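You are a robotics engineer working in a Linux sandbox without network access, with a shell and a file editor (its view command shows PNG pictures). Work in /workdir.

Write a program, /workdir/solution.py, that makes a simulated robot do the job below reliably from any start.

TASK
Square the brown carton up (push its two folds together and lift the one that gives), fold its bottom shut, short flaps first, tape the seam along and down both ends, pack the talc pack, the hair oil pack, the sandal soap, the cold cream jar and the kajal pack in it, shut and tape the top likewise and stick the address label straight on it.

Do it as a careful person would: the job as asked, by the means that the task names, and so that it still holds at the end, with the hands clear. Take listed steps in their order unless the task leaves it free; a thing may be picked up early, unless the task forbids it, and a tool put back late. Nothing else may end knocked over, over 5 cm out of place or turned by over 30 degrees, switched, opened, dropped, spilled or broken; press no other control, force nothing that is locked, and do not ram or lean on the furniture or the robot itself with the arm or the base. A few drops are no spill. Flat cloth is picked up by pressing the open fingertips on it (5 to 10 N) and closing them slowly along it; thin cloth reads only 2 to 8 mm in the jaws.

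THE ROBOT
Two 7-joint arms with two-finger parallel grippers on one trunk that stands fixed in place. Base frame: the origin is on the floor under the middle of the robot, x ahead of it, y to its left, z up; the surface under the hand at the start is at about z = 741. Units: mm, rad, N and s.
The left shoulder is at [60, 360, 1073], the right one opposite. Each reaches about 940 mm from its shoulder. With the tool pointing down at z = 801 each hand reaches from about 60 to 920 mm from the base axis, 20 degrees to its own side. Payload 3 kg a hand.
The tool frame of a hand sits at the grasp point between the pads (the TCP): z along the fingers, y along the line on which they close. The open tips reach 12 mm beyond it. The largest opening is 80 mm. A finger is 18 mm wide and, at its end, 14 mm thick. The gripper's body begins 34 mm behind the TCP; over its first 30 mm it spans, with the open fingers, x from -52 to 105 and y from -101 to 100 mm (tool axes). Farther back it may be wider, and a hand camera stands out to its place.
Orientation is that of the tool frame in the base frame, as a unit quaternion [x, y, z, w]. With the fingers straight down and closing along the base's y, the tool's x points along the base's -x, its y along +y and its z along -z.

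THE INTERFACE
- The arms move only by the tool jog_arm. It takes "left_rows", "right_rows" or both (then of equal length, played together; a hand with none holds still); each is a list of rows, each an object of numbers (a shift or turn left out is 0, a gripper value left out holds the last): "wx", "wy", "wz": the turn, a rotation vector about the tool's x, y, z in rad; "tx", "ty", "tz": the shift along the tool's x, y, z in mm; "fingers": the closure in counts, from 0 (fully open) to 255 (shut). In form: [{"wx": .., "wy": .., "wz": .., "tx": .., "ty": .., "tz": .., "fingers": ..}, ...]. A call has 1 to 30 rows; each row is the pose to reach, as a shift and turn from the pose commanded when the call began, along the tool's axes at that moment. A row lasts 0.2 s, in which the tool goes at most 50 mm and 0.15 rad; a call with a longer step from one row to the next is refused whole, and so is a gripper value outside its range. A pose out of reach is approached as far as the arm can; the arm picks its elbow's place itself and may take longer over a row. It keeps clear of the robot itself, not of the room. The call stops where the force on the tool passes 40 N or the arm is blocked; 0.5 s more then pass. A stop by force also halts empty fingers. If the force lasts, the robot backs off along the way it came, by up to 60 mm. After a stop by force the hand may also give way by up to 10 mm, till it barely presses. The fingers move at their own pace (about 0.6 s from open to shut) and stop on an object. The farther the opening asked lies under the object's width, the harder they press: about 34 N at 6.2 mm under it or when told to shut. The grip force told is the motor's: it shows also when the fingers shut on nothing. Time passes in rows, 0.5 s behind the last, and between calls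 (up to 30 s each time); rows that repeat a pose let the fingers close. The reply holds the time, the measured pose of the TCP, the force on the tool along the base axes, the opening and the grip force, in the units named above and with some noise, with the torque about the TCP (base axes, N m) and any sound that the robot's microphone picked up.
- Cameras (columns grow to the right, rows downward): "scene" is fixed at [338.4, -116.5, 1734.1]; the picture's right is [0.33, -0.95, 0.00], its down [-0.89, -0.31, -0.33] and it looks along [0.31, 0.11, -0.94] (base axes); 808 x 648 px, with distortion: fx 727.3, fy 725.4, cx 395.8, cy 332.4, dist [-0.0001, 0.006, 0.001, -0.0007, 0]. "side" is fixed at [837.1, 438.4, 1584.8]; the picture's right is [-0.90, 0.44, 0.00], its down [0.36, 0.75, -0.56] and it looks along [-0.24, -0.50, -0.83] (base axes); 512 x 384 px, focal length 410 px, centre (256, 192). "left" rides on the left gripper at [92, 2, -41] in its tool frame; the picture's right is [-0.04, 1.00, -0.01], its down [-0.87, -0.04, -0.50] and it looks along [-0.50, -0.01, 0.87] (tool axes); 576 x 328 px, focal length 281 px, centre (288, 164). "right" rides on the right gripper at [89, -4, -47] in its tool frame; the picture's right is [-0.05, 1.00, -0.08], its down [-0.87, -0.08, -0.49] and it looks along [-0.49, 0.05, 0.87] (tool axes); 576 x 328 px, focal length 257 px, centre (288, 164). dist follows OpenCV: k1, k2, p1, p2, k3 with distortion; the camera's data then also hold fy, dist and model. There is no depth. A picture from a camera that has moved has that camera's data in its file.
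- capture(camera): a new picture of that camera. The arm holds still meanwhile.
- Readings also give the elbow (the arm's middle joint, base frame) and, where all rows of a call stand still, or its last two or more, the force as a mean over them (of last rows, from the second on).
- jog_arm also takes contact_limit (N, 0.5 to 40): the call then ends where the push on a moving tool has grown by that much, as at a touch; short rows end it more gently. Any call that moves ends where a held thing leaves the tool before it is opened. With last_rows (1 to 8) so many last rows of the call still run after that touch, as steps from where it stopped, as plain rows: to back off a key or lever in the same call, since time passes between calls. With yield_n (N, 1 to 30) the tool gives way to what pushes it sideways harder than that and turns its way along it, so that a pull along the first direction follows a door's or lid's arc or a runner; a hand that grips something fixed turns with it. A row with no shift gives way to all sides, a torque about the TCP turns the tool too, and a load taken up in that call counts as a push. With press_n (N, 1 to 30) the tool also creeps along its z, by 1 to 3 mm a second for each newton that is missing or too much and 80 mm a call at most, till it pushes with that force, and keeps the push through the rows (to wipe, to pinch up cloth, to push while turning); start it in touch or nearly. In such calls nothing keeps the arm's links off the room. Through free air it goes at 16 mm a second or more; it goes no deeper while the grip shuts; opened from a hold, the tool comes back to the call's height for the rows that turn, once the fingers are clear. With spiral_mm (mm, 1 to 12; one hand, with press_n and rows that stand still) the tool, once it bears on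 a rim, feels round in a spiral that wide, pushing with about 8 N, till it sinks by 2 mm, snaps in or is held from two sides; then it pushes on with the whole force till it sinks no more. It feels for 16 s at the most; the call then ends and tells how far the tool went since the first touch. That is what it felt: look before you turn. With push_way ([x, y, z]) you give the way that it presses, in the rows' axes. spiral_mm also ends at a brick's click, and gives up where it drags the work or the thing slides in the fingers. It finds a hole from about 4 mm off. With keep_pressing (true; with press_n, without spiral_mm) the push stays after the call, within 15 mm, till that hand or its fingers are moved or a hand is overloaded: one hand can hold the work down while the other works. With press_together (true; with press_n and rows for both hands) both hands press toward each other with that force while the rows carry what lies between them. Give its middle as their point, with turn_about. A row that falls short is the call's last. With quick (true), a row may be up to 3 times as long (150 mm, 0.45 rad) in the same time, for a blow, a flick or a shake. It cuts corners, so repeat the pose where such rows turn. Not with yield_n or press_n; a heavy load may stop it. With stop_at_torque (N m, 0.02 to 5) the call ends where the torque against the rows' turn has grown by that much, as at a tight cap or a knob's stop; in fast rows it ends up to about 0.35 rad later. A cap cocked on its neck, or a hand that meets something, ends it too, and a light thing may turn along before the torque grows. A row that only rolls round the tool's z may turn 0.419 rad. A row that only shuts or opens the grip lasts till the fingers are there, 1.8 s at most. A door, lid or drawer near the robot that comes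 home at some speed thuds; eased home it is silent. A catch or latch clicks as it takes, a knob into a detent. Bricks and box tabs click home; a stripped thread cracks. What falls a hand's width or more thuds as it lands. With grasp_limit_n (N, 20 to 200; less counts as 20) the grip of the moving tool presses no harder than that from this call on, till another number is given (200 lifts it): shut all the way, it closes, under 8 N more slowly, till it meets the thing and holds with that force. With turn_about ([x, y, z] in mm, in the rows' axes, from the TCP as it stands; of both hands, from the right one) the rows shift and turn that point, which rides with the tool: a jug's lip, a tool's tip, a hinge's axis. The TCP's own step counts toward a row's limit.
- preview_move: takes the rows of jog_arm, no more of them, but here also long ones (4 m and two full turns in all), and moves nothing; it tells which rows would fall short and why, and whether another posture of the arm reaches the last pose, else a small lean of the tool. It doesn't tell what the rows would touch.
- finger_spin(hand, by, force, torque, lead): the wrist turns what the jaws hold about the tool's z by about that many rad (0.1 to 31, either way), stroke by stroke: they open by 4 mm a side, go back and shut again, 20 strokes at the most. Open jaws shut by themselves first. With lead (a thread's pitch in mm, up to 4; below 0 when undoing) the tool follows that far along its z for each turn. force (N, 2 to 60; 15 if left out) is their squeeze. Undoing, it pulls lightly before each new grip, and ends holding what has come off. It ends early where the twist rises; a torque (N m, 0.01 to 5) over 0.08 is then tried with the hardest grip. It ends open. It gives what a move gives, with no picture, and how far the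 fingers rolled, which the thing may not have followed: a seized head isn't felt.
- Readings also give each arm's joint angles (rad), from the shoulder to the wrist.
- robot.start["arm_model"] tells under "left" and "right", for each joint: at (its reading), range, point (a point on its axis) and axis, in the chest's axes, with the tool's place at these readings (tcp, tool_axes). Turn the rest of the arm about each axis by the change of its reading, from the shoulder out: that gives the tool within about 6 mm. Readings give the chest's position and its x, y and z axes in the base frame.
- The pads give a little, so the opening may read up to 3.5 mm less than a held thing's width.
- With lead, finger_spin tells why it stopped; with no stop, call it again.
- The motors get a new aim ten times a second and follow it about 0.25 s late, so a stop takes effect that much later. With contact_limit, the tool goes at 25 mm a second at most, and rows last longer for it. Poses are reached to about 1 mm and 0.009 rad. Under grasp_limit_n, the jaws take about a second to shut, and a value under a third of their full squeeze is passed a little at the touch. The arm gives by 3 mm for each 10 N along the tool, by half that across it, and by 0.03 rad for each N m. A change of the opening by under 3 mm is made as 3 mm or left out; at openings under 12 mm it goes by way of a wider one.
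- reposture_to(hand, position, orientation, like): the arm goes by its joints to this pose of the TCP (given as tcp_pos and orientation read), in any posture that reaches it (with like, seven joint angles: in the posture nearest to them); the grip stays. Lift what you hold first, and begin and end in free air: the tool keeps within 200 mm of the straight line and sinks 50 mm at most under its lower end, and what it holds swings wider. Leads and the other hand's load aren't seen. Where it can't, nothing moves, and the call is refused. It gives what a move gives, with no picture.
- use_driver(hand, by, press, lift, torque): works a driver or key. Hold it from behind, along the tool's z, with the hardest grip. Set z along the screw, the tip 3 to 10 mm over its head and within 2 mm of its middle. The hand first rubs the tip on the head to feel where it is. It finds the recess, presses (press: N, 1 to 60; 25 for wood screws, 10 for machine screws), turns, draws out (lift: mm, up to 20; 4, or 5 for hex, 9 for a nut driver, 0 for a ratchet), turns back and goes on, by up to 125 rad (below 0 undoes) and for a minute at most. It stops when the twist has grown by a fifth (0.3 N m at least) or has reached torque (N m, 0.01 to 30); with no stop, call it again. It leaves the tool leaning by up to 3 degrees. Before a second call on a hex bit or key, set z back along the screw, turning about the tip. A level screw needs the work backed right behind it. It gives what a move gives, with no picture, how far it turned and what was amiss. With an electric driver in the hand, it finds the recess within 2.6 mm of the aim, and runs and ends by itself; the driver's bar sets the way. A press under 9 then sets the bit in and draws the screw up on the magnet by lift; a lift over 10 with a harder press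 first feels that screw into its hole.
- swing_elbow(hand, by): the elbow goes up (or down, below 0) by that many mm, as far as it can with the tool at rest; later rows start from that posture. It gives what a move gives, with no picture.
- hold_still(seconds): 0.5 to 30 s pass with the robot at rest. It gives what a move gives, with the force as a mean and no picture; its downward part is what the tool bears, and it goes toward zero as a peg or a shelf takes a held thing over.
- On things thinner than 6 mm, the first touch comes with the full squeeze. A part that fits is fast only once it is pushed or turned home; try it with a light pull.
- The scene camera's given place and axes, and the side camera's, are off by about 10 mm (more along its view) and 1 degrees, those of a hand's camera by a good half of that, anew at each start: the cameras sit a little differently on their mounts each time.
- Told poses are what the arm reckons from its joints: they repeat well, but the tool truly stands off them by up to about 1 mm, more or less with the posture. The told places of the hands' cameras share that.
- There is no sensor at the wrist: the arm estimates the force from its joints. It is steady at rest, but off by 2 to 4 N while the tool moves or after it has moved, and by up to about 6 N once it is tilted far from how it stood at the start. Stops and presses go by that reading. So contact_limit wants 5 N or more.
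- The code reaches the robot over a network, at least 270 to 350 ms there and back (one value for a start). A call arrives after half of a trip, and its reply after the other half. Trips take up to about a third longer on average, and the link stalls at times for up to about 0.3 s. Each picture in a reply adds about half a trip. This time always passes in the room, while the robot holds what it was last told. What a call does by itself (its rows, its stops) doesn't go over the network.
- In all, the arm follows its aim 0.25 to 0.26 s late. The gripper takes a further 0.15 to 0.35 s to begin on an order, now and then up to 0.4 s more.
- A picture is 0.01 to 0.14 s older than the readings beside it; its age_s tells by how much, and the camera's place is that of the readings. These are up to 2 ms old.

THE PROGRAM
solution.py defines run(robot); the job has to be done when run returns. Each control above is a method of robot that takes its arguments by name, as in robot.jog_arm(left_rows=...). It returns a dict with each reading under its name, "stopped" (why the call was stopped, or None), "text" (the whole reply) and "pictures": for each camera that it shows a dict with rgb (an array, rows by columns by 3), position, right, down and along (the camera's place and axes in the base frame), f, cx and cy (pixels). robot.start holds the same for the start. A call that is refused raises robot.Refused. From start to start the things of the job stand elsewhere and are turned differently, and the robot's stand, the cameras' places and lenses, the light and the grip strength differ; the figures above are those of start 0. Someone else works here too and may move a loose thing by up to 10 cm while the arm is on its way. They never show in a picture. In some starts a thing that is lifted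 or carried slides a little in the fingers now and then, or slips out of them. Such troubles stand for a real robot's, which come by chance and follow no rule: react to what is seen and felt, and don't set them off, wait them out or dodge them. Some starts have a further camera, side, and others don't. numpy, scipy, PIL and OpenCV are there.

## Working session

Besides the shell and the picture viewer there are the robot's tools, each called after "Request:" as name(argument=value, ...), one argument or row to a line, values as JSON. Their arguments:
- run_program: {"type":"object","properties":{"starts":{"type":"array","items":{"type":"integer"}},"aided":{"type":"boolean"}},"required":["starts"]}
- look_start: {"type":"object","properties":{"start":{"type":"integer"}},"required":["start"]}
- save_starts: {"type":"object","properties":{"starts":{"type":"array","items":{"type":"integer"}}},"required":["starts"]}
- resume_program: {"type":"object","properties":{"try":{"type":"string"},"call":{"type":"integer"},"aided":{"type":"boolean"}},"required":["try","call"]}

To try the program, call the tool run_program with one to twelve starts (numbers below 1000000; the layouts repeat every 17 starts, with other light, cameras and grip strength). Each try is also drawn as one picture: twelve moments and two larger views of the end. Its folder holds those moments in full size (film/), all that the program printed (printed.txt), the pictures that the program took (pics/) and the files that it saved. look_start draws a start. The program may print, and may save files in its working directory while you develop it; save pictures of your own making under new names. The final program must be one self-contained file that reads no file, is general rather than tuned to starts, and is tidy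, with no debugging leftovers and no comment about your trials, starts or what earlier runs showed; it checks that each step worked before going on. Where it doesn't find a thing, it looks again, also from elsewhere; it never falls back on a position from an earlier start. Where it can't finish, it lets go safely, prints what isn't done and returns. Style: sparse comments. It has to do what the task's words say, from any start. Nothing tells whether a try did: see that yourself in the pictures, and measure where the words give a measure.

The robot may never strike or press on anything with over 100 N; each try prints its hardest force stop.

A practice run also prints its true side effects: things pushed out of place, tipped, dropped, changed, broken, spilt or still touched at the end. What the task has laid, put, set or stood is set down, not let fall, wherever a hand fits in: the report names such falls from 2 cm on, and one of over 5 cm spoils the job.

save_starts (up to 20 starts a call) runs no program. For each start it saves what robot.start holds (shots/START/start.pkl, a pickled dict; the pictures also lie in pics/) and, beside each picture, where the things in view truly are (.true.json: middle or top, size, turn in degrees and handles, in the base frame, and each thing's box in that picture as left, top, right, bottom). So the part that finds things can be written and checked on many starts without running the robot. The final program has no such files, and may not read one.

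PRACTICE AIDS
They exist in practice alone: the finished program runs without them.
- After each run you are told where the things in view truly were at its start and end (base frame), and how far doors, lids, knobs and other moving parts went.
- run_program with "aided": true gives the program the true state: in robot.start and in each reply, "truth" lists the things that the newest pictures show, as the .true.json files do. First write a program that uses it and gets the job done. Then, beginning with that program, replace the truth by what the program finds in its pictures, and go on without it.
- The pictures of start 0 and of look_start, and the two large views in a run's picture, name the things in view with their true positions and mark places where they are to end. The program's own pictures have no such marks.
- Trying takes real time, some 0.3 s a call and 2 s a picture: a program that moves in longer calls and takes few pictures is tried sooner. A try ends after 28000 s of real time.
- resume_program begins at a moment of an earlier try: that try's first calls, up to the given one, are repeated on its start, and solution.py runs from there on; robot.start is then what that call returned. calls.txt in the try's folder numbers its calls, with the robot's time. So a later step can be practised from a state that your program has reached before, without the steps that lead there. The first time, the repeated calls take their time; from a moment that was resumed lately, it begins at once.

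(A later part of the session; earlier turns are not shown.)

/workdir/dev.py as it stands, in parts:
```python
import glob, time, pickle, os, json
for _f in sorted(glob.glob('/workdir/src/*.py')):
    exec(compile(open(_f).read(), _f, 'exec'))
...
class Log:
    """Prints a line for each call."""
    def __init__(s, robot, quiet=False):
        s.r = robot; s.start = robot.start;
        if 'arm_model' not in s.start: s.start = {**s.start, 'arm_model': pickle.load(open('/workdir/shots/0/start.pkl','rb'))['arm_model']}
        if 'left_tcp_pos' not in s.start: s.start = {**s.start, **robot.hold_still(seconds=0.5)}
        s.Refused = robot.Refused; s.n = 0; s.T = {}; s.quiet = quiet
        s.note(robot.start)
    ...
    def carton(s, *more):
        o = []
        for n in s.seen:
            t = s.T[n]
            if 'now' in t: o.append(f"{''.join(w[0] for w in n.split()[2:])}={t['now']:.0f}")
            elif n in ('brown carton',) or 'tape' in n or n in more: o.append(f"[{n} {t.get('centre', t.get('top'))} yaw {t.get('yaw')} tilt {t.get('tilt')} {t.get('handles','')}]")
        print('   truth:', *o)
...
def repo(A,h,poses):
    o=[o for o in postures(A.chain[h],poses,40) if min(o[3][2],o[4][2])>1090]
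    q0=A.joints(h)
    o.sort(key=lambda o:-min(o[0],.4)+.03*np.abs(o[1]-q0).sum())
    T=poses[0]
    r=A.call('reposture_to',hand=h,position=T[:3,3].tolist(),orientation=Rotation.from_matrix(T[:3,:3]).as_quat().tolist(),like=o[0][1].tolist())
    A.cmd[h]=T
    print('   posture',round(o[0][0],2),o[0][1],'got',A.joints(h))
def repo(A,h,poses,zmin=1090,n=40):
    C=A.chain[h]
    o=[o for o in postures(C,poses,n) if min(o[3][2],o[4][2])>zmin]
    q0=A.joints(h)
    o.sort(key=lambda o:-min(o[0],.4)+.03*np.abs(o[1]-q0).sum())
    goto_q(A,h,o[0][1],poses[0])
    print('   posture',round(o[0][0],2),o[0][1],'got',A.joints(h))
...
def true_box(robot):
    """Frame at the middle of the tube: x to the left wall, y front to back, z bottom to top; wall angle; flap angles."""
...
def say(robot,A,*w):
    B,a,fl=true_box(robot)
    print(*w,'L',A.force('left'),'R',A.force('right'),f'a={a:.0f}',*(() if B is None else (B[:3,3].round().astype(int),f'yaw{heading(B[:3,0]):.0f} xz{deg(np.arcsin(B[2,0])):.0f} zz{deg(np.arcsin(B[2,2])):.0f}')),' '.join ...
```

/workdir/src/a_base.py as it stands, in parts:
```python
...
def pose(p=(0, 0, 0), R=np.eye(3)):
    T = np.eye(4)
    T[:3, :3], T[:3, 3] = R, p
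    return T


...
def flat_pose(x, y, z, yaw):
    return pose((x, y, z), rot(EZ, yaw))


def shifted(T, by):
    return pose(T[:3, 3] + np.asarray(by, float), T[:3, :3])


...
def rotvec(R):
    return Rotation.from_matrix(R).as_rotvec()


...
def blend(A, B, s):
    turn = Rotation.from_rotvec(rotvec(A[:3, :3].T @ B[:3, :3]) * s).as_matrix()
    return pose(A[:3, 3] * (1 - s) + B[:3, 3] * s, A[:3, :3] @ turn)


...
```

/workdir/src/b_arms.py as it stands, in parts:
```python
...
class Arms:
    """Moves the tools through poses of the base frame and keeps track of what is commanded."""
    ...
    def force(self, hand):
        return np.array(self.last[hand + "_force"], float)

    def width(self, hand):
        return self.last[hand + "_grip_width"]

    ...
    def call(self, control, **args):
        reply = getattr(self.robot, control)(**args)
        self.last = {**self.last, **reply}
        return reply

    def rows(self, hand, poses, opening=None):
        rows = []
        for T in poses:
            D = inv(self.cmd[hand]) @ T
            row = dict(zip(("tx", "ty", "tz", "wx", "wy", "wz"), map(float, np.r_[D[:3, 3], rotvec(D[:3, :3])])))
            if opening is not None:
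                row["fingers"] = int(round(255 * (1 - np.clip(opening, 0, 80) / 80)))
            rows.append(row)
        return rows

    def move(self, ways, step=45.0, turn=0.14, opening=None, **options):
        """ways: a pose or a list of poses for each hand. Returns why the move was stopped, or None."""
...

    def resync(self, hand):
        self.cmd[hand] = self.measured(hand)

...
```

Request:
resume_program(
  try="022_start13",
  call=75,
  aided=true,
)

```text
start 13: the program ran to its end; ended at 204 s after 20 calls; force stops 0; side effects: parcel right bottom is still touched; picture: runs/023_start13/film.png
truly, at the start (base frame, mm): brown carton middle [754.0, -189.0, 735.0], turned -78.0 degrees; talc pack middle [846.0, -1.0, 747.0], turned -8.0 degrees; brown carton inside top [713.0, -198.0, 811.0], turned -78.0 degrees; hair oil pack middle [584.0, 14.0, 750.0], turned 125.0 degrees; sandal soap middle [597.0, 115.0, 746.0], turned 62.0 degrees; cold cream jar middle [683.0, 210.0, 751.0], turned -65.0 degrees; kajal pack middle [746.0, -17.0, 742.0], turned -84.0 degrees; address label middle [827.0, 122.0, 808.0], turned -84.0 degrees; brown carton front bottom flap middle [670.0, -207.0, 735.0], turned to 0.0 degrees (shut 90.0, open 0.0); brown carton left bottom flap middle [666.0, -172.0, 741.0], turned to 0.0 degrees (shut 90.0, open 0.0); brown carton back bottom flap middle [701.0, -353.0, 744.0], turned to 0.0 degrees (shut 90.0, open 0.0); brown carton right bottom flap middle [712.0, -387.0, 737.0], turned to -0.0 degrees (shut 90.0, open 0.0); label feeder middle [853.0, 125.0, 770.0], turned -84.0 degrees; brown carton left wall middle [747.0, -155.0, 741.0], turned to 2.0 degrees (shut 90.0, open 0.0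); brown carton back wall middle [785.0, -336.0, 744.0], turned to 178.0 degrees (shut 90.0, open 0.0); brown carton left top flap middle [828.0, -138.0, 741.0], turned to 0.0 degrees (shut 90.0, open 0.0)
truly, at the end (base frame, mm): brown carton middle [588.0, -171.0, 857.0], turned -79.0 degrees; talc pack middle [846.0, -1.0, 747.0], turned -8.0 degrees; brown carton inside top [664.0, -156.0, 899.0], turned -79.0 degrees; hair oil pack middle [588.0, -9.0, 750.0], turned 128.0 degrees; sandal soap middle [597.0, 115.0, 746.0], turned 62.0 degrees; cold cream jar middle [683.0, 210.0, 751.0], turned -65.0 degrees; kajal pack middle [746.0, -17.0, 742.0], turned -84.0 degrees; address label middle [827.0, 122.0, 808.0], turned -84.0 degrees; brown carton right bottom flap middle [685.0, -281.0, 939.0], turned to 1.8 degrees (shut 90.0, open 0.0); brown carton right wall middle [685.0, -282.0, 857.0], turned to 77.8 degrees (shut 90.0, open 0.0); brown carton back bottom flap middle [742.0, -174.0, 943.0], turned to 0.0 degrees (shut 90.0, open 0.0); brown carton back wall middle [742.0, -174.0, 857.0], turned to 102.2 degrees (shut 90.0, open 0.0); brown carton front bottom flap middle [588.0, -171.0, 943.0], turned to 0.1 degrees (shut 90.0, open 0.0); brown carton right top flap middle [685.0, -282.0, 774.0], turned to -0.0 degrees (shut 90.0, open 0.0); brown carton back top flap middle [741.0, -174.0, 771.0], turned to 0.9 degrees (shut 90.0, open 0.0); brown carton left bottom flap middle [645.0, -62.0, 939.0], turned to 0.0 degrees (shut 90.0, open 0.0)
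truly, parts that move: brown carton front bottom flap turns from 90 (shut) to 0 (open) degrees: 0 at the start, 0 to 0.1 on the way, 0.1 at the end; brown carton left bottom flap turns from 90 (shut) to 0 (open) degrees: 0 at the start, 0 to 0 on the way, 0 at the end; brown carton back bottom flap turns from 90 (shut) to 0 (open) degrees: 0 at the start, 0 to 0 on the way, 0 at the end; brown carton right bottom flap turns from 90 (shut) to 0 (open) degrees: -0 at the start, -0 to 3.6 on the way, 1.8 at the end; brown carton left wall turns from 90 (shut) to 0 (open) degrees: 2 at the start, 2 to 89.7 on the way, 88.6 at the end; brown carton back wall turns from 90 (shut) to 0 (open) degrees: 178 at the start, 90.3 to 178 on the way, 102.2 at the end; brown carton left top flap turns from 90 (shut) to 0 (open) degrees: 0 at the start, 0 to 0 on the way, 0 at the end; brown carton right wall turns from 90 (shut) to 0 (open) degrees: 75.5 at the start, 75.5 to 89.7 on the way, 77.8 at the end
   posture 0.42 [-0.5  0.1  0.5  2.  -0.   0.7 -3.2] got [-0.5  0.1  0.5  2.  -0.1  0.7 -3.2]
30 L [-0.2  0.8 -1.3] R [ 0.6 -1.9  2.4] a=77 [ 668 -195  857] yaw96 xz0 zz-90 rb4
back L [ 0.4  0.3 -1.9] R [ 0.5 -0.9  0.4] a=77 [ 669 -195  857] yaw96 xz0 zz-90 rb1
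  [8] 166.4 jog_arm  R [ 701.5 -306.5  949.5] F[ 1.  -0.3  3.1] w0.0 STOP stopped in row 7 (right hand): touch
60 L [ 0.6  0.6 -0.5] R [ 1.  -0.3  3.1] a=78 [ 666 -174  857] yaw100 xz0 zz-90 rb3
back L [ 0.7  0.7 -0.5] R [0.3 1.8 0.4] a=78 [ 666 -174  857] yaw100 xz-0 zz-90 ft1 rb2
  [10] 172.9 jog_arm  R [ 702.1 -308.3  950.1] F[0.5 1.5 2.5] w0.0 STOP stopped in row 7 (right hand): touch
90 L [ 0.4  0.4 -0.3] R [0.5 1.5 2.5] a=78 [ 665 -174  857] yaw100 xz0 zz-90 rb2
  [13] 175.4 jog_arm  R [ 702.2 -308.   950. ] F[0.2 1.4 3.5] w0.0 STOP stopped in row 2 (right hand): touch
back L [ 0.1  0.2 -0.9] R [0.2 1.4 3.5] a=78 [ 665 -173  857] yaw100 xz0 zz-90 rb2
  [14] 179.4 jog_arm  R [ 702.  -307.3  949.7] F[0.4 0.5 5.1] w0.0 STOP stopped in row 9 (right hand): touch
110 L [ 0.4  0.1 -1.4] R [0.4 0.5 5.1] a=78 [ 665 -173  857] yaw100 xz0 zz-90 rb2
  [15] 180.8 jog_arm  R [ 701.6 -308.1  949.6] F[0.2 0.8 2.5] w0.0 STOP stopped in row 2 (right hand): touch
back L [ 0.8 -0.5 -0.2] R [0.2 0.8 2.5] a=78 [ 665 -173  857] yaw101 xz0 zz-90 rb2
  [16] 184.7 jog_arm  R [ 701.4 -306.4  950.1] F[ 0.  -1.   2.1] w0.0 STOP stopped in row 9 (right hand): touch
  [17] 186.0 jog_arm  R [ 701.  -306.5  950.2] F[-0.3 -0.6  1.2] w0.0 STOP stopped in row 2 (right hand): touch
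135 L [ 1.4  0.4 -1.1] R [-0.3 -0.6  1.2] a=78 [ 665 -172  857] yaw101 xz0 zz-90 rb2
  [19] 193.3 jog_arm  R [ 701.2 -306.3  950.3] F[-0.8 -0.6  1.8] w0.0 STOP stopped in row 2 (right hand): touch
back L [0.8 0.5 0.1] R [-0.8 -0.6  1.8] a=78 [ 665 -172  857] yaw101 xz0 zz-90 bt1 rb2
wait L [ 0.8  0.5 -0.2] R [-0.7 -0.6  1.5] a=78 [ 665 -172  857] yaw101 xz0 zz-90 bt1 rb2
```

```bash
cd /workdir && cat > solution.py <<'EOF'
import sys; sys.path.insert(0,'/workdir')
from dev import *
def run(robot):
    robot = Log(robot, True); A = Arms(robot)
    zt=733
    rep=lambda *w: say(robot,A,*w)
    def shot(*cs):
        for c in cs: A.call('capture', camera=c)
    K=flat_pose(670.5,-227,zt,6)
    def P(f,r=30,t=30):
        o={}
        for h,s in zip(HANDS,(1,-1)):
            off=2+9*abs(np.sin(rad(f-t)))
            o[h]=K@pose((0,s*(112-r*np.sin(rad(f))+off*np.cos(rad(f))),168+r*np.cos(rad(f))+off*np.sin(rad(f))),rot(EX,s*t)@aim(-s*EY,EZ))@pose((0,0,-12))
        return o
    A.move({h:shifted(A.cmd[h],(0,s*30,60)) for h,s in zip(HANDS,(1,-1))})
    A.move({h:shifted(P(0)[h],(0,s*40,0)) for h,s in zip(HANDS,(1,-1))},opening=70)
    A.move(P(-20),step=10); shot('scene')
    def arc(a,b):
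        w=[P(f) for f in np.linspace(a,b,int(abs(b-a)/7)+2)[1:]]
        A.move({h:[x[h] for x in w] for h in HANDS},step=10); rep(b)
    rep(); arc(-20,10); arc(10,30); arc(30,-5); arc(-5,60); arc(60,0); arc(0,75); arc(75,90); shot('side','scene'); arc(90,10)
    arc(10,105); arc(105,20); arc(20,120); arc(120,20)
    A.call('hold_still',seconds=10); rep('wait')
EOF
```

```text
(no output)
```

Request:
resume_program(
  try="022_start13",
  call=75,
  aided=true,
)

```text
start 13: the program ran to its end; ended at 193 s after 19 calls; force stops 0; side effects: none; picture: runs/024_start13/film.png
truly, at the start (base frame, mm): brown carton middle [754.0, -189.0, 735.0], turned -78.0 degrees; talc pack middle [846.0, -1.0, 747.0], turned -8.0 degrees; brown carton inside top [713.0, -198.0, 811.0], turned -78.0 degrees; hair oil pack middle [584.0, 14.0, 750.0], turned 125.0 degrees; sandal soap middle [597.0, 115.0, 746.0], turned 62.0 degrees; cold cream jar middle [683.0, 210.0, 751.0], turned -65.0 degrees; kajal pack middle [746.0, -17.0, 742.0], turned -84.0 degrees; address label middle [827.0, 122.0, 808.0], turned -84.0 degrees; brown carton front bottom flap middle [670.0, -207.0, 735.0], turned to 0.0 degrees (shut 90.0, open 0.0); brown carton left bottom flap middle [666.0, -172.0, 741.0], turned to 0.0 degrees (shut 90.0, open 0.0); brown carton back bottom flap middle [701.0, -353.0, 744.0], turned to 0.0 degrees (shut 90.0, open 0.0); brown carton right bottom flap middle [712.0, -387.0, 737.0], turned to -0.0 degrees (shut 90.0, open 0.0); label feeder middle [853.0, 125.0, 770.0], turned -84.0 degrees; brown carton left wall middle [747.0, -155.0, 741.0], turned to 2.0 degrees (shut 90.0, open 0.0); brown carton back wall middle [785.0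, -336.0, 744.0], turned to 178.0 degrees (shut 90.0, open 0.0); brown carton left top flap middle [828.0, -138.0, 741.0], turned to 0.0 degrees (shut 90.0, open 0.0)
truly, at the end (base frame, mm): brown carton middle [597.0, -236.0, 857.0], turned -82.0 degrees; talc pack middle [846.0, -1.0, 747.0], turned -8.0 degrees; brown carton inside top [673.0, -225.0, 899.0], turned -82.0 degrees; hair oil pack middle [588.0, -22.0, 750.0], turned 124.0 degrees; sandal soap middle [597.0, 115.0, 746.0], turned 62.0 degrees; cold cream jar middle [683.0, 210.0, 751.0], turned -65.0 degrees; kajal pack middle [746.0, -17.0, 742.0], turned -84.0 degrees; address label middle [827.0, 122.0, 808.0], turned -84.0 degrees; brown carton right bottom flap middle [686.0, -306.0, 921.0], turned to 58.6 degrees (shut 90.0, open 0.0); brown carton left bottom flap middle [660.0, -149.0, 921.0], turned to 58.5 degrees (shut 90.0, open 0.0); brown carton left wall middle [657.0, -117.0, 857.0], turned to 87.5 degrees (shut 90.0, open 0.0); brown carton right wall middle [690.0, -338.0, 857.0], turned to 87.5 degrees (shut 90.0, open 0.0); brown carton front bottom flap middle [597.0, -236.0, 943.0], turned to 0.1 degrees (shut 90.0, open 0.0); brown carton back bottom flap middle [750.0, -220.0, 943.0], turned to 0.0 degrees (shut 90.0, open 0.0); brown carton back wall middle [750.0, -220.0, 857.0], turned to 92.5 degrees (shut 90.0, open 0.0); brown carton left top flap middle [657.0, -117.0, 774.0], turned to 0.0 degrees (shut 90.0, open 0.0)
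truly, parts that move: brown carton front bottom flap turns from 90 (shut) to 0 (open) degrees: 0 at the start, 0 to 0.1 on the way, 0.1 at the end; brown carton left bottom flap turns from 90 (shut) to 0 (open) degrees: 0 at the start, 0 to 113.4 on the way, 58.5 at the end; brown carton back bottom flap turns from 90 (shut) to 0 (open) degrees: 0 at the start, 0 to 0 on the way, 0 at the end; brown carton right bottom flap turns from 90 (shut) to 0 (open) degrees: -0 at the start, -0 to 113.8 on the way, 58.6 at the end; brown carton left wall turns from 90 (shut) to 0 (open) degrees: 2 at the start, 2 to 88.6 on the way, 87.5 at the end; brown carton back wall turns from 90 (shut) to 0 (open) degrees: 178 at the start, 91.4 to 178 on the way, 92.5 at the end; brown carton left top flap turns from 90 (shut) to 0 (open) degrees: 0 at the start, 0 to 0 on the way, 0 at the end; brown carton right wall turns from 90 (shut) to 0 (open) degrees: 88.6 at the start, 87.5 to 88.6 on the way, 87.5 at the end
L [-1.1  0.   1.6] R [ 0.6 -2.8  3. ] a=89 [ 671 -228  857] yaw96 xz-0 zz-90 
10 L [-2.4  5.5  3.3] R [ 2.5 -6.1  4.1] a=88 [ 673 -227  857] yaw98 xz-0 zz-90 lb8 rb7
30 L [-2.6  8.7  4.6] R [ 1.7 -8.   5.6] a=88 [ 673 -227  857] yaw98 xz-0 zz-90 lb24 rb25
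-5 L [ 0.3 -1.5  1.1] R [ 0.7 -2.2  2.4] a=88 [ 673 -227  857] yaw98 xz0 zz-90 lb9 rb9
60 L [-2.5 11.2  9.1] R [  0.  -12.2  11.1] a=88 [ 674 -228  857] yaw98 xz-0 zz-90 lb43 rb42
0 L [-2.1 -0.9  1.5] R [-0.1 -2.1  5.4] a=88 [ 672 -227  857] yaw98 xz-0 zz-90 lb19 rb19
75 L [-3.5 10.   9.3] R [  1.9 -11.5  11.8] a=88 [ 673 -228  857] yaw98 xz-0 zz-90 lb64 rb61
90 L [-0.6  2.5 10.5] R [ 0.6 -5.1 11.8] a=88 [ 672 -227  857] yaw98 xz0 zz-90 lb80 rb81
10 L [ 0.  -2.1  1.8] R [ 0.9 -2.6  4.4] a=88 [ 673 -227  857] yaw98 xz-0 zz-90 lb42 rb43
105 L [-1.  -1.   9.7] R [ 1.2 -1.6  9.8] a=88 [ 673 -227  857] yaw98 xz0 zz-90 lb98 rb99
20 L [-1.6 -1.9  0.9] R [ 0.3 -1.3  4.6] a=88 [ 673 -228  857] yaw98 xz-0 zz-90 lb50 rb50
120 L [-1.3 -2.5  7.7] R [-0.7 -0.7  8.6] a=88 [ 673 -227  857] yaw99 xz0 zz-90 lb113 rb114
20 L [-2.  -0.2  1.9] R [ 0.1 -1.8  4.8] a=88 [ 673 -228  857] yaw98 xz-0 zz-90 lb58 rb59
wait L [-2.  -0.2  1.7] R [ 0.1 -1.9  4.8] a=88 [ 673 -228  857] yaw98 xz-0 zz-90 lb58 rb59
```

```bash
cd /workdir
tail -2 runs/024_start13/calls.txt
cat > solution.py <<'EOF'
import sys; sys.path.insert(0,'/workdir')
from dev import *
def run(robot):
    robot = Log(robot, True); A = Arms(robot)
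    zt=733
    rep=lambda *w: say(robot,A,*w)
    def shot(*cs):
        for c in cs: A.call('capture', camera=c)
    K=flat_pose(673,-228,zt,8)
    def P(f,r=40):
        o={}
        for h,s,t,R in (('left',-1,25,rot(EY,25)@aim(EX,EZ)),('right',1,85,rot(EY,5)@aim(-EZ,EX))):
            off=2+9*abs(np.sin(rad(f-t)))
            o[h]=K@pose((s*(77-r*np.sin(rad(f))+off*np.cos(rad(f))),-s*15,172+r*np.cos(rad(f))+off*np.sin(rad(f))),R)@pose((0,0,-12))
        return o
    A.move({h:shifted(A.cmd[h],(0,s*60,150)) for h,s in zip(HANDS,(1,-1))})
    repo(A,'right',[shifted(P(-20)['right'],(0,0,120)),P(-20)['right'],P(90)['right']],zmin=1000)
    repo(A,'left',[shifted(P(-20)['left'],(-30,150,120)),P(-20)['left'],P(90)['left']],zmin=1000)
    A.move(P(-20),opening=76); shot('scene','side')
    def arc(a,b):
        w=[P(f) for f in np.linspace(a,b,int(abs(b-a)/7)+2)[1:]]
        assert not A.move({h:[x[h] for x in w] for h in HANDS},step=10); rep(b)
    rep(); arc(-20,5)
    for f in range(5,95,10):
        arc(f,f+10)
        if np.linalg.norm(A.force('left'))>27: break
    shot('scene','side')
    arc(f+10,0)
EOF
```

```text
93 181.9 s jog_arm
94 192.7 s hold_still
```

Request:
resume_program(
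  try="024_start13",
  call=93,
  aided=true,
)

```text
start 13: the program ran to its end; ended at 207 s after 12 calls; force stops 0; side effects: none; picture: runs/025_start13/film.png
truly, at the start (base frame, mm): brown carton middle [754.0, -189.0, 735.0], turned -78.0 degrees; talc pack middle [846.0, -1.0, 747.0], turned -8.0 degrees; brown carton inside top [713.0, -198.0, 811.0], turned -78.0 degrees; hair oil pack middle [584.0, 14.0, 750.0], turned 125.0 degrees; sandal soap middle [597.0, 115.0, 746.0], turned 62.0 degrees; cold cream jar middle [683.0, 210.0, 751.0], turned -65.0 degrees; kajal pack middle [746.0, -17.0, 742.0], turned -84.0 degrees; address label middle [827.0, 122.0, 808.0], turned -84.0 degrees; brown carton front bottom flap middle [670.0, -207.0, 735.0], turned to 0.0 degrees (shut 90.0, open 0.0); brown carton left bottom flap middle [666.0, -172.0, 741.0], turned to 0.0 degrees (shut 90.0, open 0.0); brown carton back bottom flap middle [701.0, -353.0, 744.0], turned to 0.0 degrees (shut 90.0, open 0.0); brown carton right bottom flap middle [712.0, -387.0, 737.0], turned to -0.0 degrees (shut 90.0, open 0.0); label feeder middle [853.0, 125.0, 770.0], turned -84.0 degrees; brown carton left wall middle [747.0, -155.0, 741.0], turned to 2.0 degrees (shut 90.0, open 0.0); brown carton back wall middle [785.0, -336.0, 744.0], turned to 178.0 degrees (shut 90.0, open 0.0); brown carton left top flap middle [828.0, -138.0, 741.0], turned to 0.0 degrees (shut 90.0, open 0.0)
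truly, at the end (base frame, mm): brown carton middle [597.0, -236.0, 857.0], turned -82.0 degrees; talc pack middle [846.0, -1.0, 747.0], turned -8.0 degrees; hair oil pack middle [588.0, -22.0, 750.0], turned 124.0 degrees; sandal soap middle [597.0, 115.0, 746.0], turned 62.0 degrees; cold cream jar middle [683.0, 210.0, 751.0], turned -65.0 degrees; kajal pack middle [746.0, -17.0, 742.0], turned -84.0 degrees; address label middle [827.0, 122.0, 808.0], turned -84.0 degrees; brown carton front bottom flap middle [598.0, -236.0, 943.0], turned to 1.5 degrees (shut 90.0, open 0.0); brown carton back bottom flap middle [749.0, -220.0, 943.0], turned to 1.4 degrees (shut 90.0, open 0.0); brown carton back wall middle [749.0, -220.0, 857.0], turned to 92.2 degrees (shut 90.0, open 0.0); brown carton right bottom flap middle [685.0, -306.0, 921.0], turned to 58.6 degrees (shut 90.0, open 0.0); brown carton left bottom flap middle [661.0, -150.0, 921.0], turned to 58.5 degrees (shut 90.0, open 0.0); brown carton left wall middle [658.0, -117.0, 857.0], turned to 87.8 degrees (shut 90.0, open 0.0); brown carton right wall middle [688.0, -339.0, 857.0], turned to 87.8 degrees (shut 90.0, open 0.0); brown carton back top flap middle [748.0, -220.0, 771.0], turned to 1.5 degrees (shut 90.0, open 0.0); brown carton left top flap middle [658.0, -117.0, 774.0], turned to 0.0 degrees (shut 90.0, open 0.0)
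truly, parts that move: brown carton front bottom flap turns from 90 (shut) to 0 (open) degrees: 0 at the start, 0 to 5.1 on the way, 1.5 at the end; brown carton left bottom flap turns from 90 (shut) to 0 (open) degrees: 0 at the start, 0 to 113.4 on the way, 58.5 at the end; brown carton back bottom flap turns from 90 (shut) to 0 (open) degrees: 0 at the start, 0 to 5.1 on the way, 1.4 at the end; brown carton right bottom flap turns from 90 (shut) to 0 (open) degrees: -0 at the start, -0 to 113.8 on the way, 58.6 at the end; brown carton left wall turns from 90 (shut) to 0 (open) degrees: 2 at the start, 2 to 89.9 on the way, 87.8 at the end; brown carton back wall turns from 90 (shut) to 0 (open) degrees: 178 at the start, 90.1 to 178 on the way, 92.2 at the end; brown carton left top flap turns from 90 (shut) to 0 (open) degrees: 0 at the start, 0 to 0 on the way, 0 at the end; brown carton right wall turns from 90 (shut) to 0 (open) degrees: 88.6 at the start, 87.5 to 89.9 on the way, 87.8 at the end
   posture 0.48 [ 0.   0.7  0.3  1.  -0.2  1.5 -3. ] got [ 0.   0.7  0.3  1.  -0.2  1.5 -3. ]
   posture 0.74 [ 0.2  0.2  0.7  2.1 -1.6  1.  -1. ] got [ 0.3  0.2  0.7  2.1 -1.6  1.  -1. ]
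L [ 2.3 -0.8 -2. ] R [ 1.6 -1.3  1.1] a=88 [ 673 -228  857] yaw98 xz-0 zz-90 lb58 rb59
5 L [-1.9  0.4  1. ] R [ 4.4 -0.2  0.9] a=89 [ 673 -228  857] yaw98 xz-0 zz-90 bb3 fb3 lb58 rb59
15 L [-14.4  -1.2   0.3] R [17.6  1.9  2.7] a=90 [ 671 -229  857] yaw97 xz0 zz-90 bb5 fb5 ft1 lb59 rb59
25 L [-29.1  -3.2   2.2] R [32.4  3.9  4.3] a=90 [ 669 -230  857] yaw97 xz-0 zz-90 bb5 fb5 ft2 lb59 rb59
0 L [ 2.9 -0.3 -1.9] R [0.1 0.6 2.1] a=88 [ 673 -228  857] yaw98 xz-0 zz-90 bb1 bt2 fb2 lb58 rb59
```

```bash
cd /workdir
python - <<'EOF'
import re
s=open('src/b_arms.py').read()
a=s.index("    def rows("); b=s.index("    def resync")
s=s[:a]+'''    def rows(self, hand, poses, openings):
        rows = []
        for T, opening in zip(poses, openings):
            D = inv(self.cmd[hand]) @ T
            row = dict(zip(("tx", "ty", "tz", "wx", "wy", "wz"), map(float, np.r_[D[:3, 3], rotvec(D[:3, :3])])))
            if opening is not None:
                row["fingers"] = int(round(255 * (1 - np.clip(opening, 0, 80) / 80)))
            rows.append(row)
        return rows

    def move(self, ways, step=45.0, turn=0.14, opening=None, **options):
        """ways: a pose or a list of poses for each hand, or a list of such with one pose each.
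        opening: one for all, or one for each pose. Returns why the move was stopped, or None."""
        if isinstance(ways, list):
            ways = {h: [w[h] for w in ways] for h in ways[0]}
        ways = {h: [w] if isinstance(w, np.ndarray) else list(w) for h, w in ways.items()}
        legs = max(map(len, ways.values()))
        ways = {h: [self.cmd[h]] + w + w[-1:] * (legs - len(w)) for h, w in ways.items()}
        dense, openings = {h: [] for h in ways}, []
        for k in range(legs):
            spans = [gap(w[k], w[k + 1]) for w in ways.values()]
            n = max(1, int(np.ceil(max(max(d / step, a / turn) for d, a in spans) - 1e-6)))
            openings += [opening[k] if np.ndim(opening) else opening] * n
            for h, w in ways.items():
                dense[h] += [blend(w[k], w[k + 1], (i + 1) / n) for i in range(n)]
        for k in range(0, len(openings), 30):
            part = {h: d[k:k + 30] for h, d in dense.items()}
            reply = self.call("jog_arm", **{h + "_rows": self.rows(h, d, openings[k:]) for h, d in part.items()}, **options)
            why = reply["stopped"] or ("out of reach" if "out of reach" in reply["text"] else None)
            for h, d in part.items():
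                self.cmd[h] = d[-1]
                if why or "press_n" in options:
                    self.resync(h)
            if why:
                return why
        return None

'''+s[b:]
open('src/b_arms.py','w').write(s)
EOF
cat > solution.py <<'EOF'
import sys; sys.path.insert(0,'/workdir')
from dev import *
def run(robot):
    robot = Log(robot, True); A = Arms(robot)
    zt=733
    rep=lambda *w: say(robot,A,*w)
    def shot(*cs):
        for c in cs: A.call('capture', camera=c)
    K=flat_pose(670.5,-227,zt+172,6)
    def P(f,side,op=80,r=27,t=22,roll=25,x=-14,out=0,dz=0):
        """inner finger on the short flap at angle f; side=-1: front flap"""
        o={}
        for h,s in zip(HANDS,(1,-1)):
            R=rot(EY,-side*roll)@rot(EX,s*t)@aim(-s*EY,EZ)
            n=np.array([0,s*np.cos(rad(f)),np.sin(rad(f))]); d=np.array([0,-s*np.sin(rad(f)),np.cos(rad(f))])
            tip=np.array([-side*x,s*(112+out),-4+dz])+r*d+n*(2+9*abs(n@R[:,0])+7*abs(n@R[:,1]))
            y=R[:,1]*np.sign(R[0,1])*side
            o[h]=K@pose(tip+y*(op/2+7),R)@pose((0,0,-12))
        return o
    def Q(x,z,y=84,roll=0,t=22):
        return {h:K@pose((x,s*y,z),rot(EY,roll)@rot(EX,s*t)@aim(-s*EY,EZ))@pose((0,0,-12)) for h,s in zip(HANDS,(1,-1))}
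    A.move({h:shifted(A.cmd[h],(0,s*30,60)) for h,s in zip(HANDS,(1,-1))})
    A.move(P(0,-1,out=30),opening=80); shot('scene')
    A.move([P(f,-1) for f in range(0,50,7)],step=8); rep('short')
    A.move([P(f,-1) for f in range(56,106,7)],step=8); rep('short'); shot('side')
    for ops in ((74,68,62),(56,50,44),(40,36,32)):
        A.move([P(105,-1,o) for o in ops],opening=ops,step=1.6); rep(ops[-1])
    shot('side')
    c=(inv(K)@A.cmd['left']@pose((0,0,12)))[:3,3]; print(c)
    xo,zo=c[0]-23*np.cos(rad(25)),c[2]+23*np.sin(rad(25))
    for op,roll,dz in ((40,15,0),(50,10,-2),(60,5,-7),(60,0,-13),(60,-3,-18),(60,-3,-21)):
        A.move(Q(xo+(op/2+7)*np.cos(rad(roll)),zo+dz-(op/2+7)*np.sin(rad(roll)),c[1],roll),opening=op,step=2,turn=.06); rep(op,dz)
    shot('side')
    A.move([Q(0,60),Q(0,60,140)],step=15); rep('off')
    A.move(P(90,1,out=60,dz=10),opening=80); A.move([P(90,1,dz=10),P(105,1)],step=8); rep('mirror')
    for ops in ((74,68,62),(56,50,44),(40,36,32),(28,24)):
        A.move([P(105,1,o) for o in ops],opening=ops,step=1.6); rep(ops[-1])
    ops=(34,44,54,64)
    A.move([P(100,1,o) for o in ops],opening=ops,step=2.6)
    A.move([P(90,1,64,dz=5),P(90,1,64,dz=5,out=60)],step=8); rep('off'); shot('side')
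    A.move([Q(10,90,140),Q(10,90,70),Q(10,52,70)],opening=80,step=15); rep('straddle')
    A.move([Q(7,50,70),Q(3,48,70),Q(0,46,70)],opening=(74,67,60),step=2); rep('close')
    for z in (30,15,8,6): A.move(Q(0,z,70),step=5); rep(z)
    shot('side')
    A.move(Q(0,90,70),step=10); rep('off'); shot('side','scene')
EOF
```

```text
(no output)
```

Request:
resume_program(
  try="022_start13",
  call=75,
  aided=true,
)

```text
start 13: the program ran to its end; ended at 204 s after 37 calls; force stops 0; side effects: none; picture: runs/026_start13/film.png
truly, at the start (base frame, mm): brown carton middle [754.0, -189.0, 735.0], turned -78.0 degrees; talc pack middle [846.0, -1.0, 747.0], turned -8.0 degrees; brown carton inside top [713.0, -198.0, 811.0], turned -78.0 degrees; hair oil pack middle [584.0, 14.0, 750.0], turned 125.0 degrees; sandal soap middle [597.0, 115.0, 746.0], turned 62.0 degrees; cold cream jar middle [683.0, 210.0, 751.0], turned -65.0 degrees; kajal pack middle [746.0, -17.0, 742.0], turned -84.0 degrees; address label middle [827.0, 122.0, 808.0], turned -84.0 degrees; brown carton front bottom flap middle [670.0, -207.0, 735.0], turned to 0.0 degrees (shut 90.0, open 0.0); brown carton left bottom flap middle [666.0, -172.0, 741.0], turned to 0.0 degrees (shut 90.0, open 0.0); brown carton back bottom flap middle [701.0, -353.0, 744.0], turned to 0.0 degrees (shut 90.0, open 0.0); brown carton right bottom flap middle [712.0, -387.0, 737.0], turned to -0.0 degrees (shut 90.0, open 0.0); label feeder middle [853.0, 125.0, 770.0], turned -84.0 degrees; brown carton left wall middle [747.0, -155.0, 741.0], turned to 2.0 degrees (shut 90.0, open 0.0); brown carton back wall middle [785.0, -336.0, 744.0], turned to 178.0 degrees (shut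 90.0, open 0.0); brown carton left top flap middle [828.0, -138.0, 741.0], turned to 0.0 degrees (shut 90.0, open 0.0)
truly, at the end (base frame, mm): brown carton middle [644.0, -229.0, 857.0], turned -83.0 degrees; talc pack middle [846.0, -1.0, 747.0], turned -8.0 degrees; brown carton inside top [720.0, -220.0, 899.0], turned -83.0 degrees; hair oil pack middle [588.0, -22.0, 750.0], turned 124.0 degrees; sandal soap middle [597.0, 115.0, 746.0], turned 62.0 degrees; cold cream jar middle [683.0, 210.0, 751.0], turned -65.0 degrees; kajal pack middle [746.0, -17.0, 742.0], turned -84.0 degrees; address label middle [827.0, 122.0, 808.0], turned -84.0 degrees; brown carton left bottom flap middle [711.0, -146.0, 911.0], turned to 74.4 degrees (shut 90.0, open 0.0); brown carton right bottom flap middle [730.0, -296.0, 914.0], turned to 70.7 degrees (shut 90.0, open 0.0); brown carton front bottom flap middle [650.0, -229.0, 943.0], turned to 8.9 degrees (shut 90.0, open 0.0); brown carton left wall middle [707.0, -109.0, 857.0], turned to 89.6 degrees (shut 90.0, open 0.0); brown carton right wall middle [734.0, -331.0, 857.0], turned to 89.6 degrees (shut 90.0, open 0.0); brown carton back bottom flap middle [797.0, -211.0, 943.0], turned to -1.2 degrees (shut 90.0, open 0.0); brown carton back wall middle [796.0, -211.0, 857.0], turned to 90.4 degrees (shut 90.0, open 0.0); brown carton left top flap middle [707.0, -109.0, 774.0], turned to 0.0 degrees (shut 90.0, open 0.0)
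truly, parts that move: brown carton front bottom flap turns from 90 (shut) to 0 (open) degrees: 0 at the start, -1.7 to 29 on the way, 8.9 at the end; brown carton left bottom flap turns from 90 (shut) to 0 (open) degrees: 0 at the start, 0 to 96.9 on the way, 74.4 at the end; brown carton back bottom flap turns from 90 (shut) to 0 (open) degrees: 0 at the start, -1.4 to 0 on the way, -1.2 at the end; brown carton right bottom flap turns from 90 (shut) to 0 (open) degrees: -0 at the start, -0 to 95 on the way, 70.7 at the end; brown carton left wall turns from 90 (shut) to 0 (open) degrees: 2 at the start, 2 to 89.6 on the way, 89.6 at the end; brown carton back wall turns from 90 (shut) to 0 (open) degrees: 178 at the start, 90.4 to 178 on the way, 90.4 at the end; brown carton left top flap turns from 90 (shut) to 0 (open) degrees: 0 at the start, 0 to 0 on the way, 0 at the end; brown carton right wall turns from 90 (shut) to 0 (open) degrees: 88.6 at the start, 86.9 to 89.6 on the way, 89.6 at the end
.  -12.4   7.2] a=87 [ 671 -228  857] yaw97 xz-0 zz-90 lb23 rb23
short L [-2.8  5.8 18.4] R [  2.  -11.8  18.5] a=87 [ 672 -228  857] yaw97 xz-0 zz-90 bb-1 fb-2 lb76 rb74
62 L [-4.5  3.5 13.4] R [ 1.5 -9.  10.2] a=88 [ 671 -227  857] yaw97 xz-0 zz-90 bb-1 fb10 lb91 rb89
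44 L [-4.   2.2 13.6] R [-1.7 -8.6 15.3] a=88 [ 674 -227  857] yaw96 xz-0 zz-90 bb-1 fb28 lb90 rb89
32 L [-5.3  2.5 15.7] R [-0.6 -6.5 16.7] a=87 [ 686 -225  856] yaw96 xz0 zz-90 bb-1 fb29 lb89 rb89
[-34.8  82.5  11.3]
40 0 L [-4.6  2.9  5.6] R [ 0.  -4.4  7.7] a=88 [ 699 -222  857] yaw95 xz-0 zz-90 bb-1 fb13 lb87 rb82
50 -2 L [-3.1  3.6  4.7] R [ 0.9 -5.2  7.2] a=89 [ 710 -221  857] yaw96 xz0 zz-90 bb-1 fb12 lb84 rb80
60 -7 L [-2.9  0.2  5.7] R [ 0.7 -4.   8.8] a=89 [ 717 -220  857] yaw95 xz-0 zz-90 bb-1 fb12 lb83 rb80
60 -13 L [-1.4  0.1  6.6] R [-0.1 -4.7  7.5] a=89 [ 716 -221  857] yaw95 xz0 zz-90 bb-1 fb12 lb83 rb78
60 -18 L [-1.3  1.1  7.9] R [-0.7 -4.3  8. ] a=89 [ 716 -220  857] yaw95 xz-0 zz-90 bb-1 fb12 lb85 rb80
60 -21 L [-0.8  0.9  7.7] R [-0.3 -3.8  9.8] a=89 [ 716 -220  857] yaw95 xz0 zz-90 bb-1 fb12 lb89 rb87
off L [-1.7 -0.7  3. ] R [ 1.2 -1.1  3.6] a=89 [ 716 -220  857] yaw95 xz-0 zz-90 bb-1 fb8 lb75 rb67
mirror L [-0.2  2.1  9.5] R [-0.4 -1.3 12.3] a=89 [ 716 -220  857] yaw95 xz-0 zz-90 bb-1 fb9 lb96 rb92
62 L [-0.7  0.7  8.3] R [ 0.6 -2.3 12. ] a=89 [ 716 -220  857] yaw95 xz-0 zz-90 bb-1 fb9 lb96 rb94
44 L [-1.1  2.7  8.7] R [ 0.6 -3.1 10.6] a=89 [ 717 -221  857] yaw95 xz-0 zz-90 bb-1 fb9 lb97 rb94
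32 L [0.1 1.3 7.6] R [ 0.3 -1.7 12. ] a=89 [ 717 -221  857] yaw95 xz-0 zz-90 bb-1 fb9 lb96 rb95
24 L [-0.6  1.2  8.1] R [ 0.1 -2.1 11.5] a=89 [ 717 -221  857] yaw95 xz-0 zz-90 bb-1 fb9 lb96 rb94
off L [-1.9 -0.4  1.9] R [-1.5 -1.8  3.5] a=89 [ 718 -213  857] yaw96 xz-0 zz-90 bb-1 fb8 lb74 rb68
straddle L [-1.3  0.5  2.9] R [ 0.6 -3.3  3.8] a=89 [ 719 -219  857] yaw97 xz0 zz-90 bb-1 fb8 lb74 rb68
close L [-1.2 -0.3  2.5] R [ 0.6 -2.9  4.2] a=89 [ 719 -220  857] yaw97 xz-0 zz-90 bb-1 fb8 lb74 rb68
30 L [-1.4 -0.1  3.3] R [ 0.2 -2.5  4.1] a=89 [ 719 -221  857] yaw97 xz-0 zz-90 bb-1 fb8 lb74 rb68
15 L [-2.3  0.2  4.7] R [-0.1 -2.4  6.4] a=90 [ 719 -220  857] yaw97 xz0 zz-90 bb-1 fb9 lb76 rb74
8 L [-2.3  0.3  6.6] R [ 0.1 -2.8  7.8] a=90 [ 720 -220  857] yaw97 xz0 zz-90 bb-1 fb9 lb85 rb84
6 L [-3.9  0.   8.4] R [ 0.6 -2.1  7. ] a=90 [ 720 -220  857] yaw97 xz0 zz-90 bb-1 fb9 lb87 rb87
off L [-2.6  1.4  1.3] R [ 0.1 -2.7  3.7] a=90 [ 720 -220  857] yaw97 xz-0 zz-90 bb-1 fb9 lb74 rb71
```

```bash
cd /workdir && cat > solution.py <<'EOF'
import sys; sys.path.insert(0,'/workdir')
from dev import *
def run(robot):
    robot = Log(robot, True); A = Arms(robot)
    zt=733
    rep=lambda *w: say(robot,A,*w)
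    def shot(*cs):
        for c in cs: A.call('capture', camera=c)
    K=flat_pose(670.5,-227,zt+172,6)
    def P(f,side,op=80,roll=30,r=26,t=22,x=-17,out=0,dz=0):
        """inner finger on the short flap at angle f; side=-1: front flap"""
        o={}
        for h,s in zip(HANDS,(1,-1)):
            R=rot(EY,-side*roll)@rot(EX,s*t)@aim(-s*EY,EZ)
            n=np.array([0,s*np.cos(rad(f)),np.sin(rad(f))]); d=np.array([0,-s*np.sin(rad(f)),np.cos(rad(f))])
            tip=np.array([-side*x,s*(112+out),-4+dz])+r*d+n*(2+9*abs(n@R[:,0])+7*abs(n@R[:,1])-min(f/5,4))
            y=R[:,1]*np.sign(R[0,1])*side
            o[h]=K@pose(tip+y*(op/2+7),R)@pose((0,0,-12))
        return o
    def Q(x,z,y=84,roll=0,t=22):
        return {h:K@pose((x,s*y,z),rot(EY,roll)@rot(EX,s*t)@aim(-s*EY,EZ))@pose((0,0,-12)) for h,s in zip(HANDS,(1,-1))}
    A.move({h:shifted(A.cmd[h],(0,s*30,60)) for h,s in zip(HANDS,(1,-1))})
    A.move(P(0,-1,out=30),opening=80); shot('scene')
    A.move([P(f,-1) for f in range(0,106,7)],step=8); rep('short')
    for ops in ((76,72,68,64),(60,56,52),(48,44,40),(36,32),(28,24)):
        A.move([P(105,-1,o,np.interp(o,(24,45,64,80),(52,48,40,30))) for o in ops],opening=ops,step=1.6); rep(ops[-1],A.width('left'))
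    shot('left','right')
    c=(inv(K)@A.cmd['left']@pose((0,0,12)))[:3,3]; print(c)
    xo,zo=c[0]-19*np.cos(rad(52)),c[2]+19*np.sin(rad(52))
    for op,roll,dz in ((32,35,-1),(42,20,-4),(52,10,-10),(60,3,-17),(60,-3,-24),(60,-3,-28)):
        A.move(Q(xo+(op/2+7)*np.cos(rad(roll))-dz/5,zo+dz-(op/2+7)*np.sin(rad(roll)),c[1],roll),opening=op,step=2,turn=.06); rep(op,dz)
    shot('side')
    A.move([Q(0,60),Q(0,60,140)],step=15); rep('off')
EOF
```

```text
(no output)
```

Request:
resume_program(
  try="022_start13",
  call=75,
  aided=true,
)

```text
start 13: the program ran to its end; ended at 177 s after 19 calls; force stops 0; side effects: none; picture: runs/027_start13/film.png
truly, at the start (base frame, mm): brown carton middle [754.0, -189.0, 735.0], turned -78.0 degrees; talc pack middle [846.0, -1.0, 747.0], turned -8.0 degrees; brown carton inside top [713.0, -198.0, 811.0], turned -78.0 degrees; hair oil pack middle [584.0, 14.0, 750.0], turned 125.0 degrees; sandal soap middle [597.0, 115.0, 746.0], turned 62.0 degrees; cold cream jar middle [683.0, 210.0, 751.0], turned -65.0 degrees; kajal pack middle [746.0, -17.0, 742.0], turned -84.0 degrees; address label middle [827.0, 122.0, 808.0], turned -84.0 degrees; brown carton front bottom flap middle [670.0, -207.0, 735.0], turned to 0.0 degrees (shut 90.0, open 0.0); brown carton left bottom flap middle [666.0, -172.0, 741.0], turned to 0.0 degrees (shut 90.0, open 0.0); brown carton back bottom flap middle [701.0, -353.0, 744.0], turned to 0.0 degrees (shut 90.0, open 0.0); brown carton right bottom flap middle [712.0, -387.0, 737.0], turned to -0.0 degrees (shut 90.0, open 0.0); label feeder middle [853.0, 125.0, 770.0], turned -84.0 degrees; brown carton left wall middle [747.0, -155.0, 741.0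], turned to 2.0 degrees (shut 90.0, open 0.0); brown carton back wall middle [785.0, -336.0, 744.0], turned to 178.0 degrees (shut 90.0, open 0.0); brown carton left top flap middle [828.0, -138.0, 741.0], turned to 0.0 degrees (shut 90.0, open 0.0)
truly, at the end (base frame, mm): brown carton middle [654.0, -226.0, 857.0], turned -85.0 degrees; talc pack middle [846.0, -1.0, 747.0], turned -8.0 degrees; brown carton inside top [730.0, -220.0, 899.0], turned -85.0 degrees; hair oil pack middle [588.0, -22.0, 750.0], turned 124.0 degrees; sandal soap middle [597.0, 115.0, 746.0], turned 62.0 degrees; cold cream jar middle [683.0, 210.0, 751.0], turned -65.0 degrees; kajal pack middle [746.0, -17.0, 742.0], turned -84.0 degrees; address label middle [827.0, 122.0, 808.0], turned -84.0 degrees; brown carton right bottom flap middle [737.0, -295.0, 907.0], turned to 81.7 degrees (shut 90.0, open 0.0); brown carton left bottom flap middle [724.0, -147.0, 905.0], turned to 84.6 degrees (shut 90.0, open 0.0); brown carton right wall middle [740.0, -332.0, 857.0], turned to 89.3 degrees (shut 90.0, open 0.0); brown carton left wall middle [722.0, -109.0, 857.0], turned to 89.3 degrees (shut 90.0, open 0.0); brown carton front bottom flap middle [670.0, -225.0, 940.0], turned to 24.1 degrees (shut 90.0, open 0.0); brown carton back bottom flap middle [807.0, -216.0, 943.0], turned to 0.0 degrees (shut 90.0, open 0.0); brown carton right top flap middle [739.0, -332.0, 774.0], turned to -0.0 degrees (shut 90.0, open 0.0); brown carton left top flap middle [721.0, -109.0, 774.0], turned to 0.0 degrees (shut 90.0, open 0.0)
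truly, parts that move: brown carton front bottom flap turns from 90 (shut) to 0 (open) degrees: 0 at the start, 0 to 52.1 on the way, 24.1 at the end; brown carton left bottom flap turns from 90 (shut) to 0 (open) degrees: 0 at the start, 0 to 103.6 on the way, 84.6 at the end; brown carton back bottom flap turns from 90 (shut) to 0 (open) degrees: 0 at the start, 0 to 0 on the way, 0 at the end; brown carton right bottom flap turns from 90 (shut) to 0 (open) degrees: -0 at the start, -0 to 106 on the way, 81.7 at the end; brown carton left wall turns from 90 (shut) to 0 (open) degrees: 2 at the start, 2 to 89.3 on the way, 89.3 at the end; brown carton back wall turns from 90 (shut) to 0 (open) degrees: 178 at the start, 91.4 to 178 on the way, 92 at the end; brown carton left top flap turns from 90 (shut) to 0 (open) degrees: 0 at the start, 0 to 0 on the way, 0 at the end; brown carton right wall turns from 90 (shut) to 0 (open) degrees: 88.6 at the start, 87.5 to 89.3 on the way, 89.3 at the end
short L [-1.9  5.5 10.1] R [ 1.5 -7.8 13. ] a=88 [ 671 -228  857] yaw96 xz0 zz-90 lb104 rb106
64 63.6 L [-2.6  4.4 13.6] R [ 1.3 -6.5 14.6] a=88 [ 670 -228  857] yaw96 xz0 zz-90 fb18 lb99 rb99
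52 52.0 L [-4.2  2.7 17.2] R [-0.3 -5.1 16.4] a=88 [ 674 -228  857] yaw96 xz-0 zz-90 fb26 lb96 rb96
40 38.4 L [-3.7  1.5 18.4] R [-0.4 -5.3 19.9] a=88 [ 675 -228  857] yaw96 xz0 zz-90 fb38 lb94 rb95
32 31.0 L [-3.8  1.5 18.4] R [-0.3 -5.6 20.5] a=88 [ 676 -227  857] yaw96 xz0 zz-90 fb45 lb94 rb94
24 24.0 L [-3.6  2.5 21.5] R [-0.5 -6.5 23.9] a=88 [ 676 -227  857] yaw96 xz0 zz-90 fb52 lb93 rb94
[-28.7  84.5  13.1]
32 -1 L [-5.   4.2 11.1] R [-1.1 -5.2 10.7] a=88 [ 691 -226  855] yaw96 xz-0 zz-89 fb42 lb95 rb96
42 -4 L [-2.1  0.6  5.3] R [ 0.  -4.7  8.3] a=88 [ 709 -224  856] yaw96 xz0 zz-89 fb26 lb90 rb90
52 -10 L [-4.3  1.4  4.8] R [-0.4 -3.2  7.8] a=88 [ 724 -222  856] yaw96 xz-0 zz-90 fb26 lb88 rb85
60 -17 L [-2.2 -0.8  5.4] R [ 0.8 -2.3  8.6] a=89 [ 731 -221  857] yaw95 xz0 zz-90 fb26 lb85 rb83
60 -24 L [-1.1  1.4  5.1] R [ 0.6 -2.6  8. ] a=89 [ 731 -221  857] yaw95 xz0 zz-90 fb26 lb85 rb83
60 -28 L [-1.6  0.8  7.9] R [ 0.6 -2.1  9.3] a=89 [ 731 -221  857] yaw95 xz0 zz-90 fb26 lb91 rb89
off L [-1.7 -0.6  2.8] R [ 0.9 -2.8  4.8] a=89 [ 731 -221  857] yaw95 xz0 zz-90 fb24 lb85 rb82
```

```bash
cd /workdir && cat > solution.py <<'EOF'
import sys; sys.path.insert(0,'/workdir')
from dev import *
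def run(robot):
    robot = Log(robot, True); A = Arms(robot)
    zt=733
    def rep(*w):
        B,a,fl=true_box(robot); print(*w,A.force('left').round(),A.force('right').round(),f'a{a:.0f}',(inv(K)@B)[:2,3].round(),*[f'{k}{v}' for k,v in sorted(fl.items()) if v])
    def shot(*cs):
        for c in cs: A.call('capture', camera=c)
    K=flat_pose(670.5,-227,zt+172,6)
    T=22
    def P(f,side,x,g=None,r=26,r2=46,out=0,dz=0):
        o={}
        for h,s in zip(HANDS,(1,-1)):
            roll,span=30,94
            for _ in range(4):
                R=rot(EY,-side*roll)@rot(EX,s*T)@aim(-s*EY,EZ)
                sup=lambda n:2+9*abs(n@R[:,0])+7*abs(n@R[:,1])
                n=np.array([0,s*np.cos(rad(f)),np.sin(rad(f))]); d=np.array([0,-s*np.sin(rad(f)),np.cos(rad(f))])
                tip=np.array([side*x,s*(112+out),-4+dz])+r*d+n*(sup(n)-min(f/5,4))
                if g is not None:
                    n=np.array([side*np.cos(rad(g)),0,np.sin(rad(g))]); d=np.array([-side*np.sin(rad(g)),0,np.cos(rad(g))])
                    v=np.array([side*77,tip[1],0])+r2*d+n*sup(n)-tip
                    roll,span=deg(np.arctan2(v[2],side*v[0])),min(94,np.linalg.norm(v))
            y=R[:,1]*np.sign(R[0,1])*side
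            o[h]=K@pose(tip+y*span/2,R)@pose((0,0,-12))
        return o,span-14
    def Q(x,z,y=84,roll=0,t=22):
        return {h:K@pose((x,s*y,z),rot(EY,roll)@rot(EX,s*t)@aim(-s*EY,EZ))@pose((0,0,-12)) for h,s in zip(HANDS,(1,-1))}
    def go(ps,**k): assert not A.move([p[0] for p in ps],opening=[p[1] for p in ps],**k)
    A.move({h:shifted(A.cmd[h],(0,s*30,60)) for h,s in zip(HANDS,(1,-1))})
    go([P(0,-1,15,out=30)]); shot('scene')
    go([P(f,-1,15) for f in range(0,106,7)],step=8); rep('short')
    for side,x,g0,g1,r2 in ((-1,15,0,48,46),(-1,-6,18,78,50),(1,15,0,48,46),(1,-6,18,78,50)):
        if (side,x)!=(-1,15):
            go([P(80,side,x,out=50,dz=10),P(80,side,x,dz=10),P(105,side,x)],step=10); rep('in')
        for g in range(g0,g1,15):
            go([P(105,side,x,k,r2=r2) for k in range(g,min(g+15,g1)+1,3)],step=2.5); rep(min(g+15,g1),A.width('left'))
        go([P(105,side,x,k,r2=r2) for k in range(g1,g0-1,-6)],step=5)
        go([P(80,side,x,dz=10),P(80,side,x,out=50,dz=10)],step=10); rep('out')
    A.move([Q(0,100,140),Q(0,100,70)],opening=80,step=15); rep('straddle'); shot('side')
    for g in (30,45,60,75,90,93):
        r=60; A.move(Q(0,r*np.cos(rad(g))+11,70),opening=min(80,2*(79-r*np.sin(rad(g)))),step=5); rep(g)
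    shot('side')
    A.move(Q(0,90,70),step=10); rep('off'); shot('side','scene')
EOF
```

```text
(no output)
```

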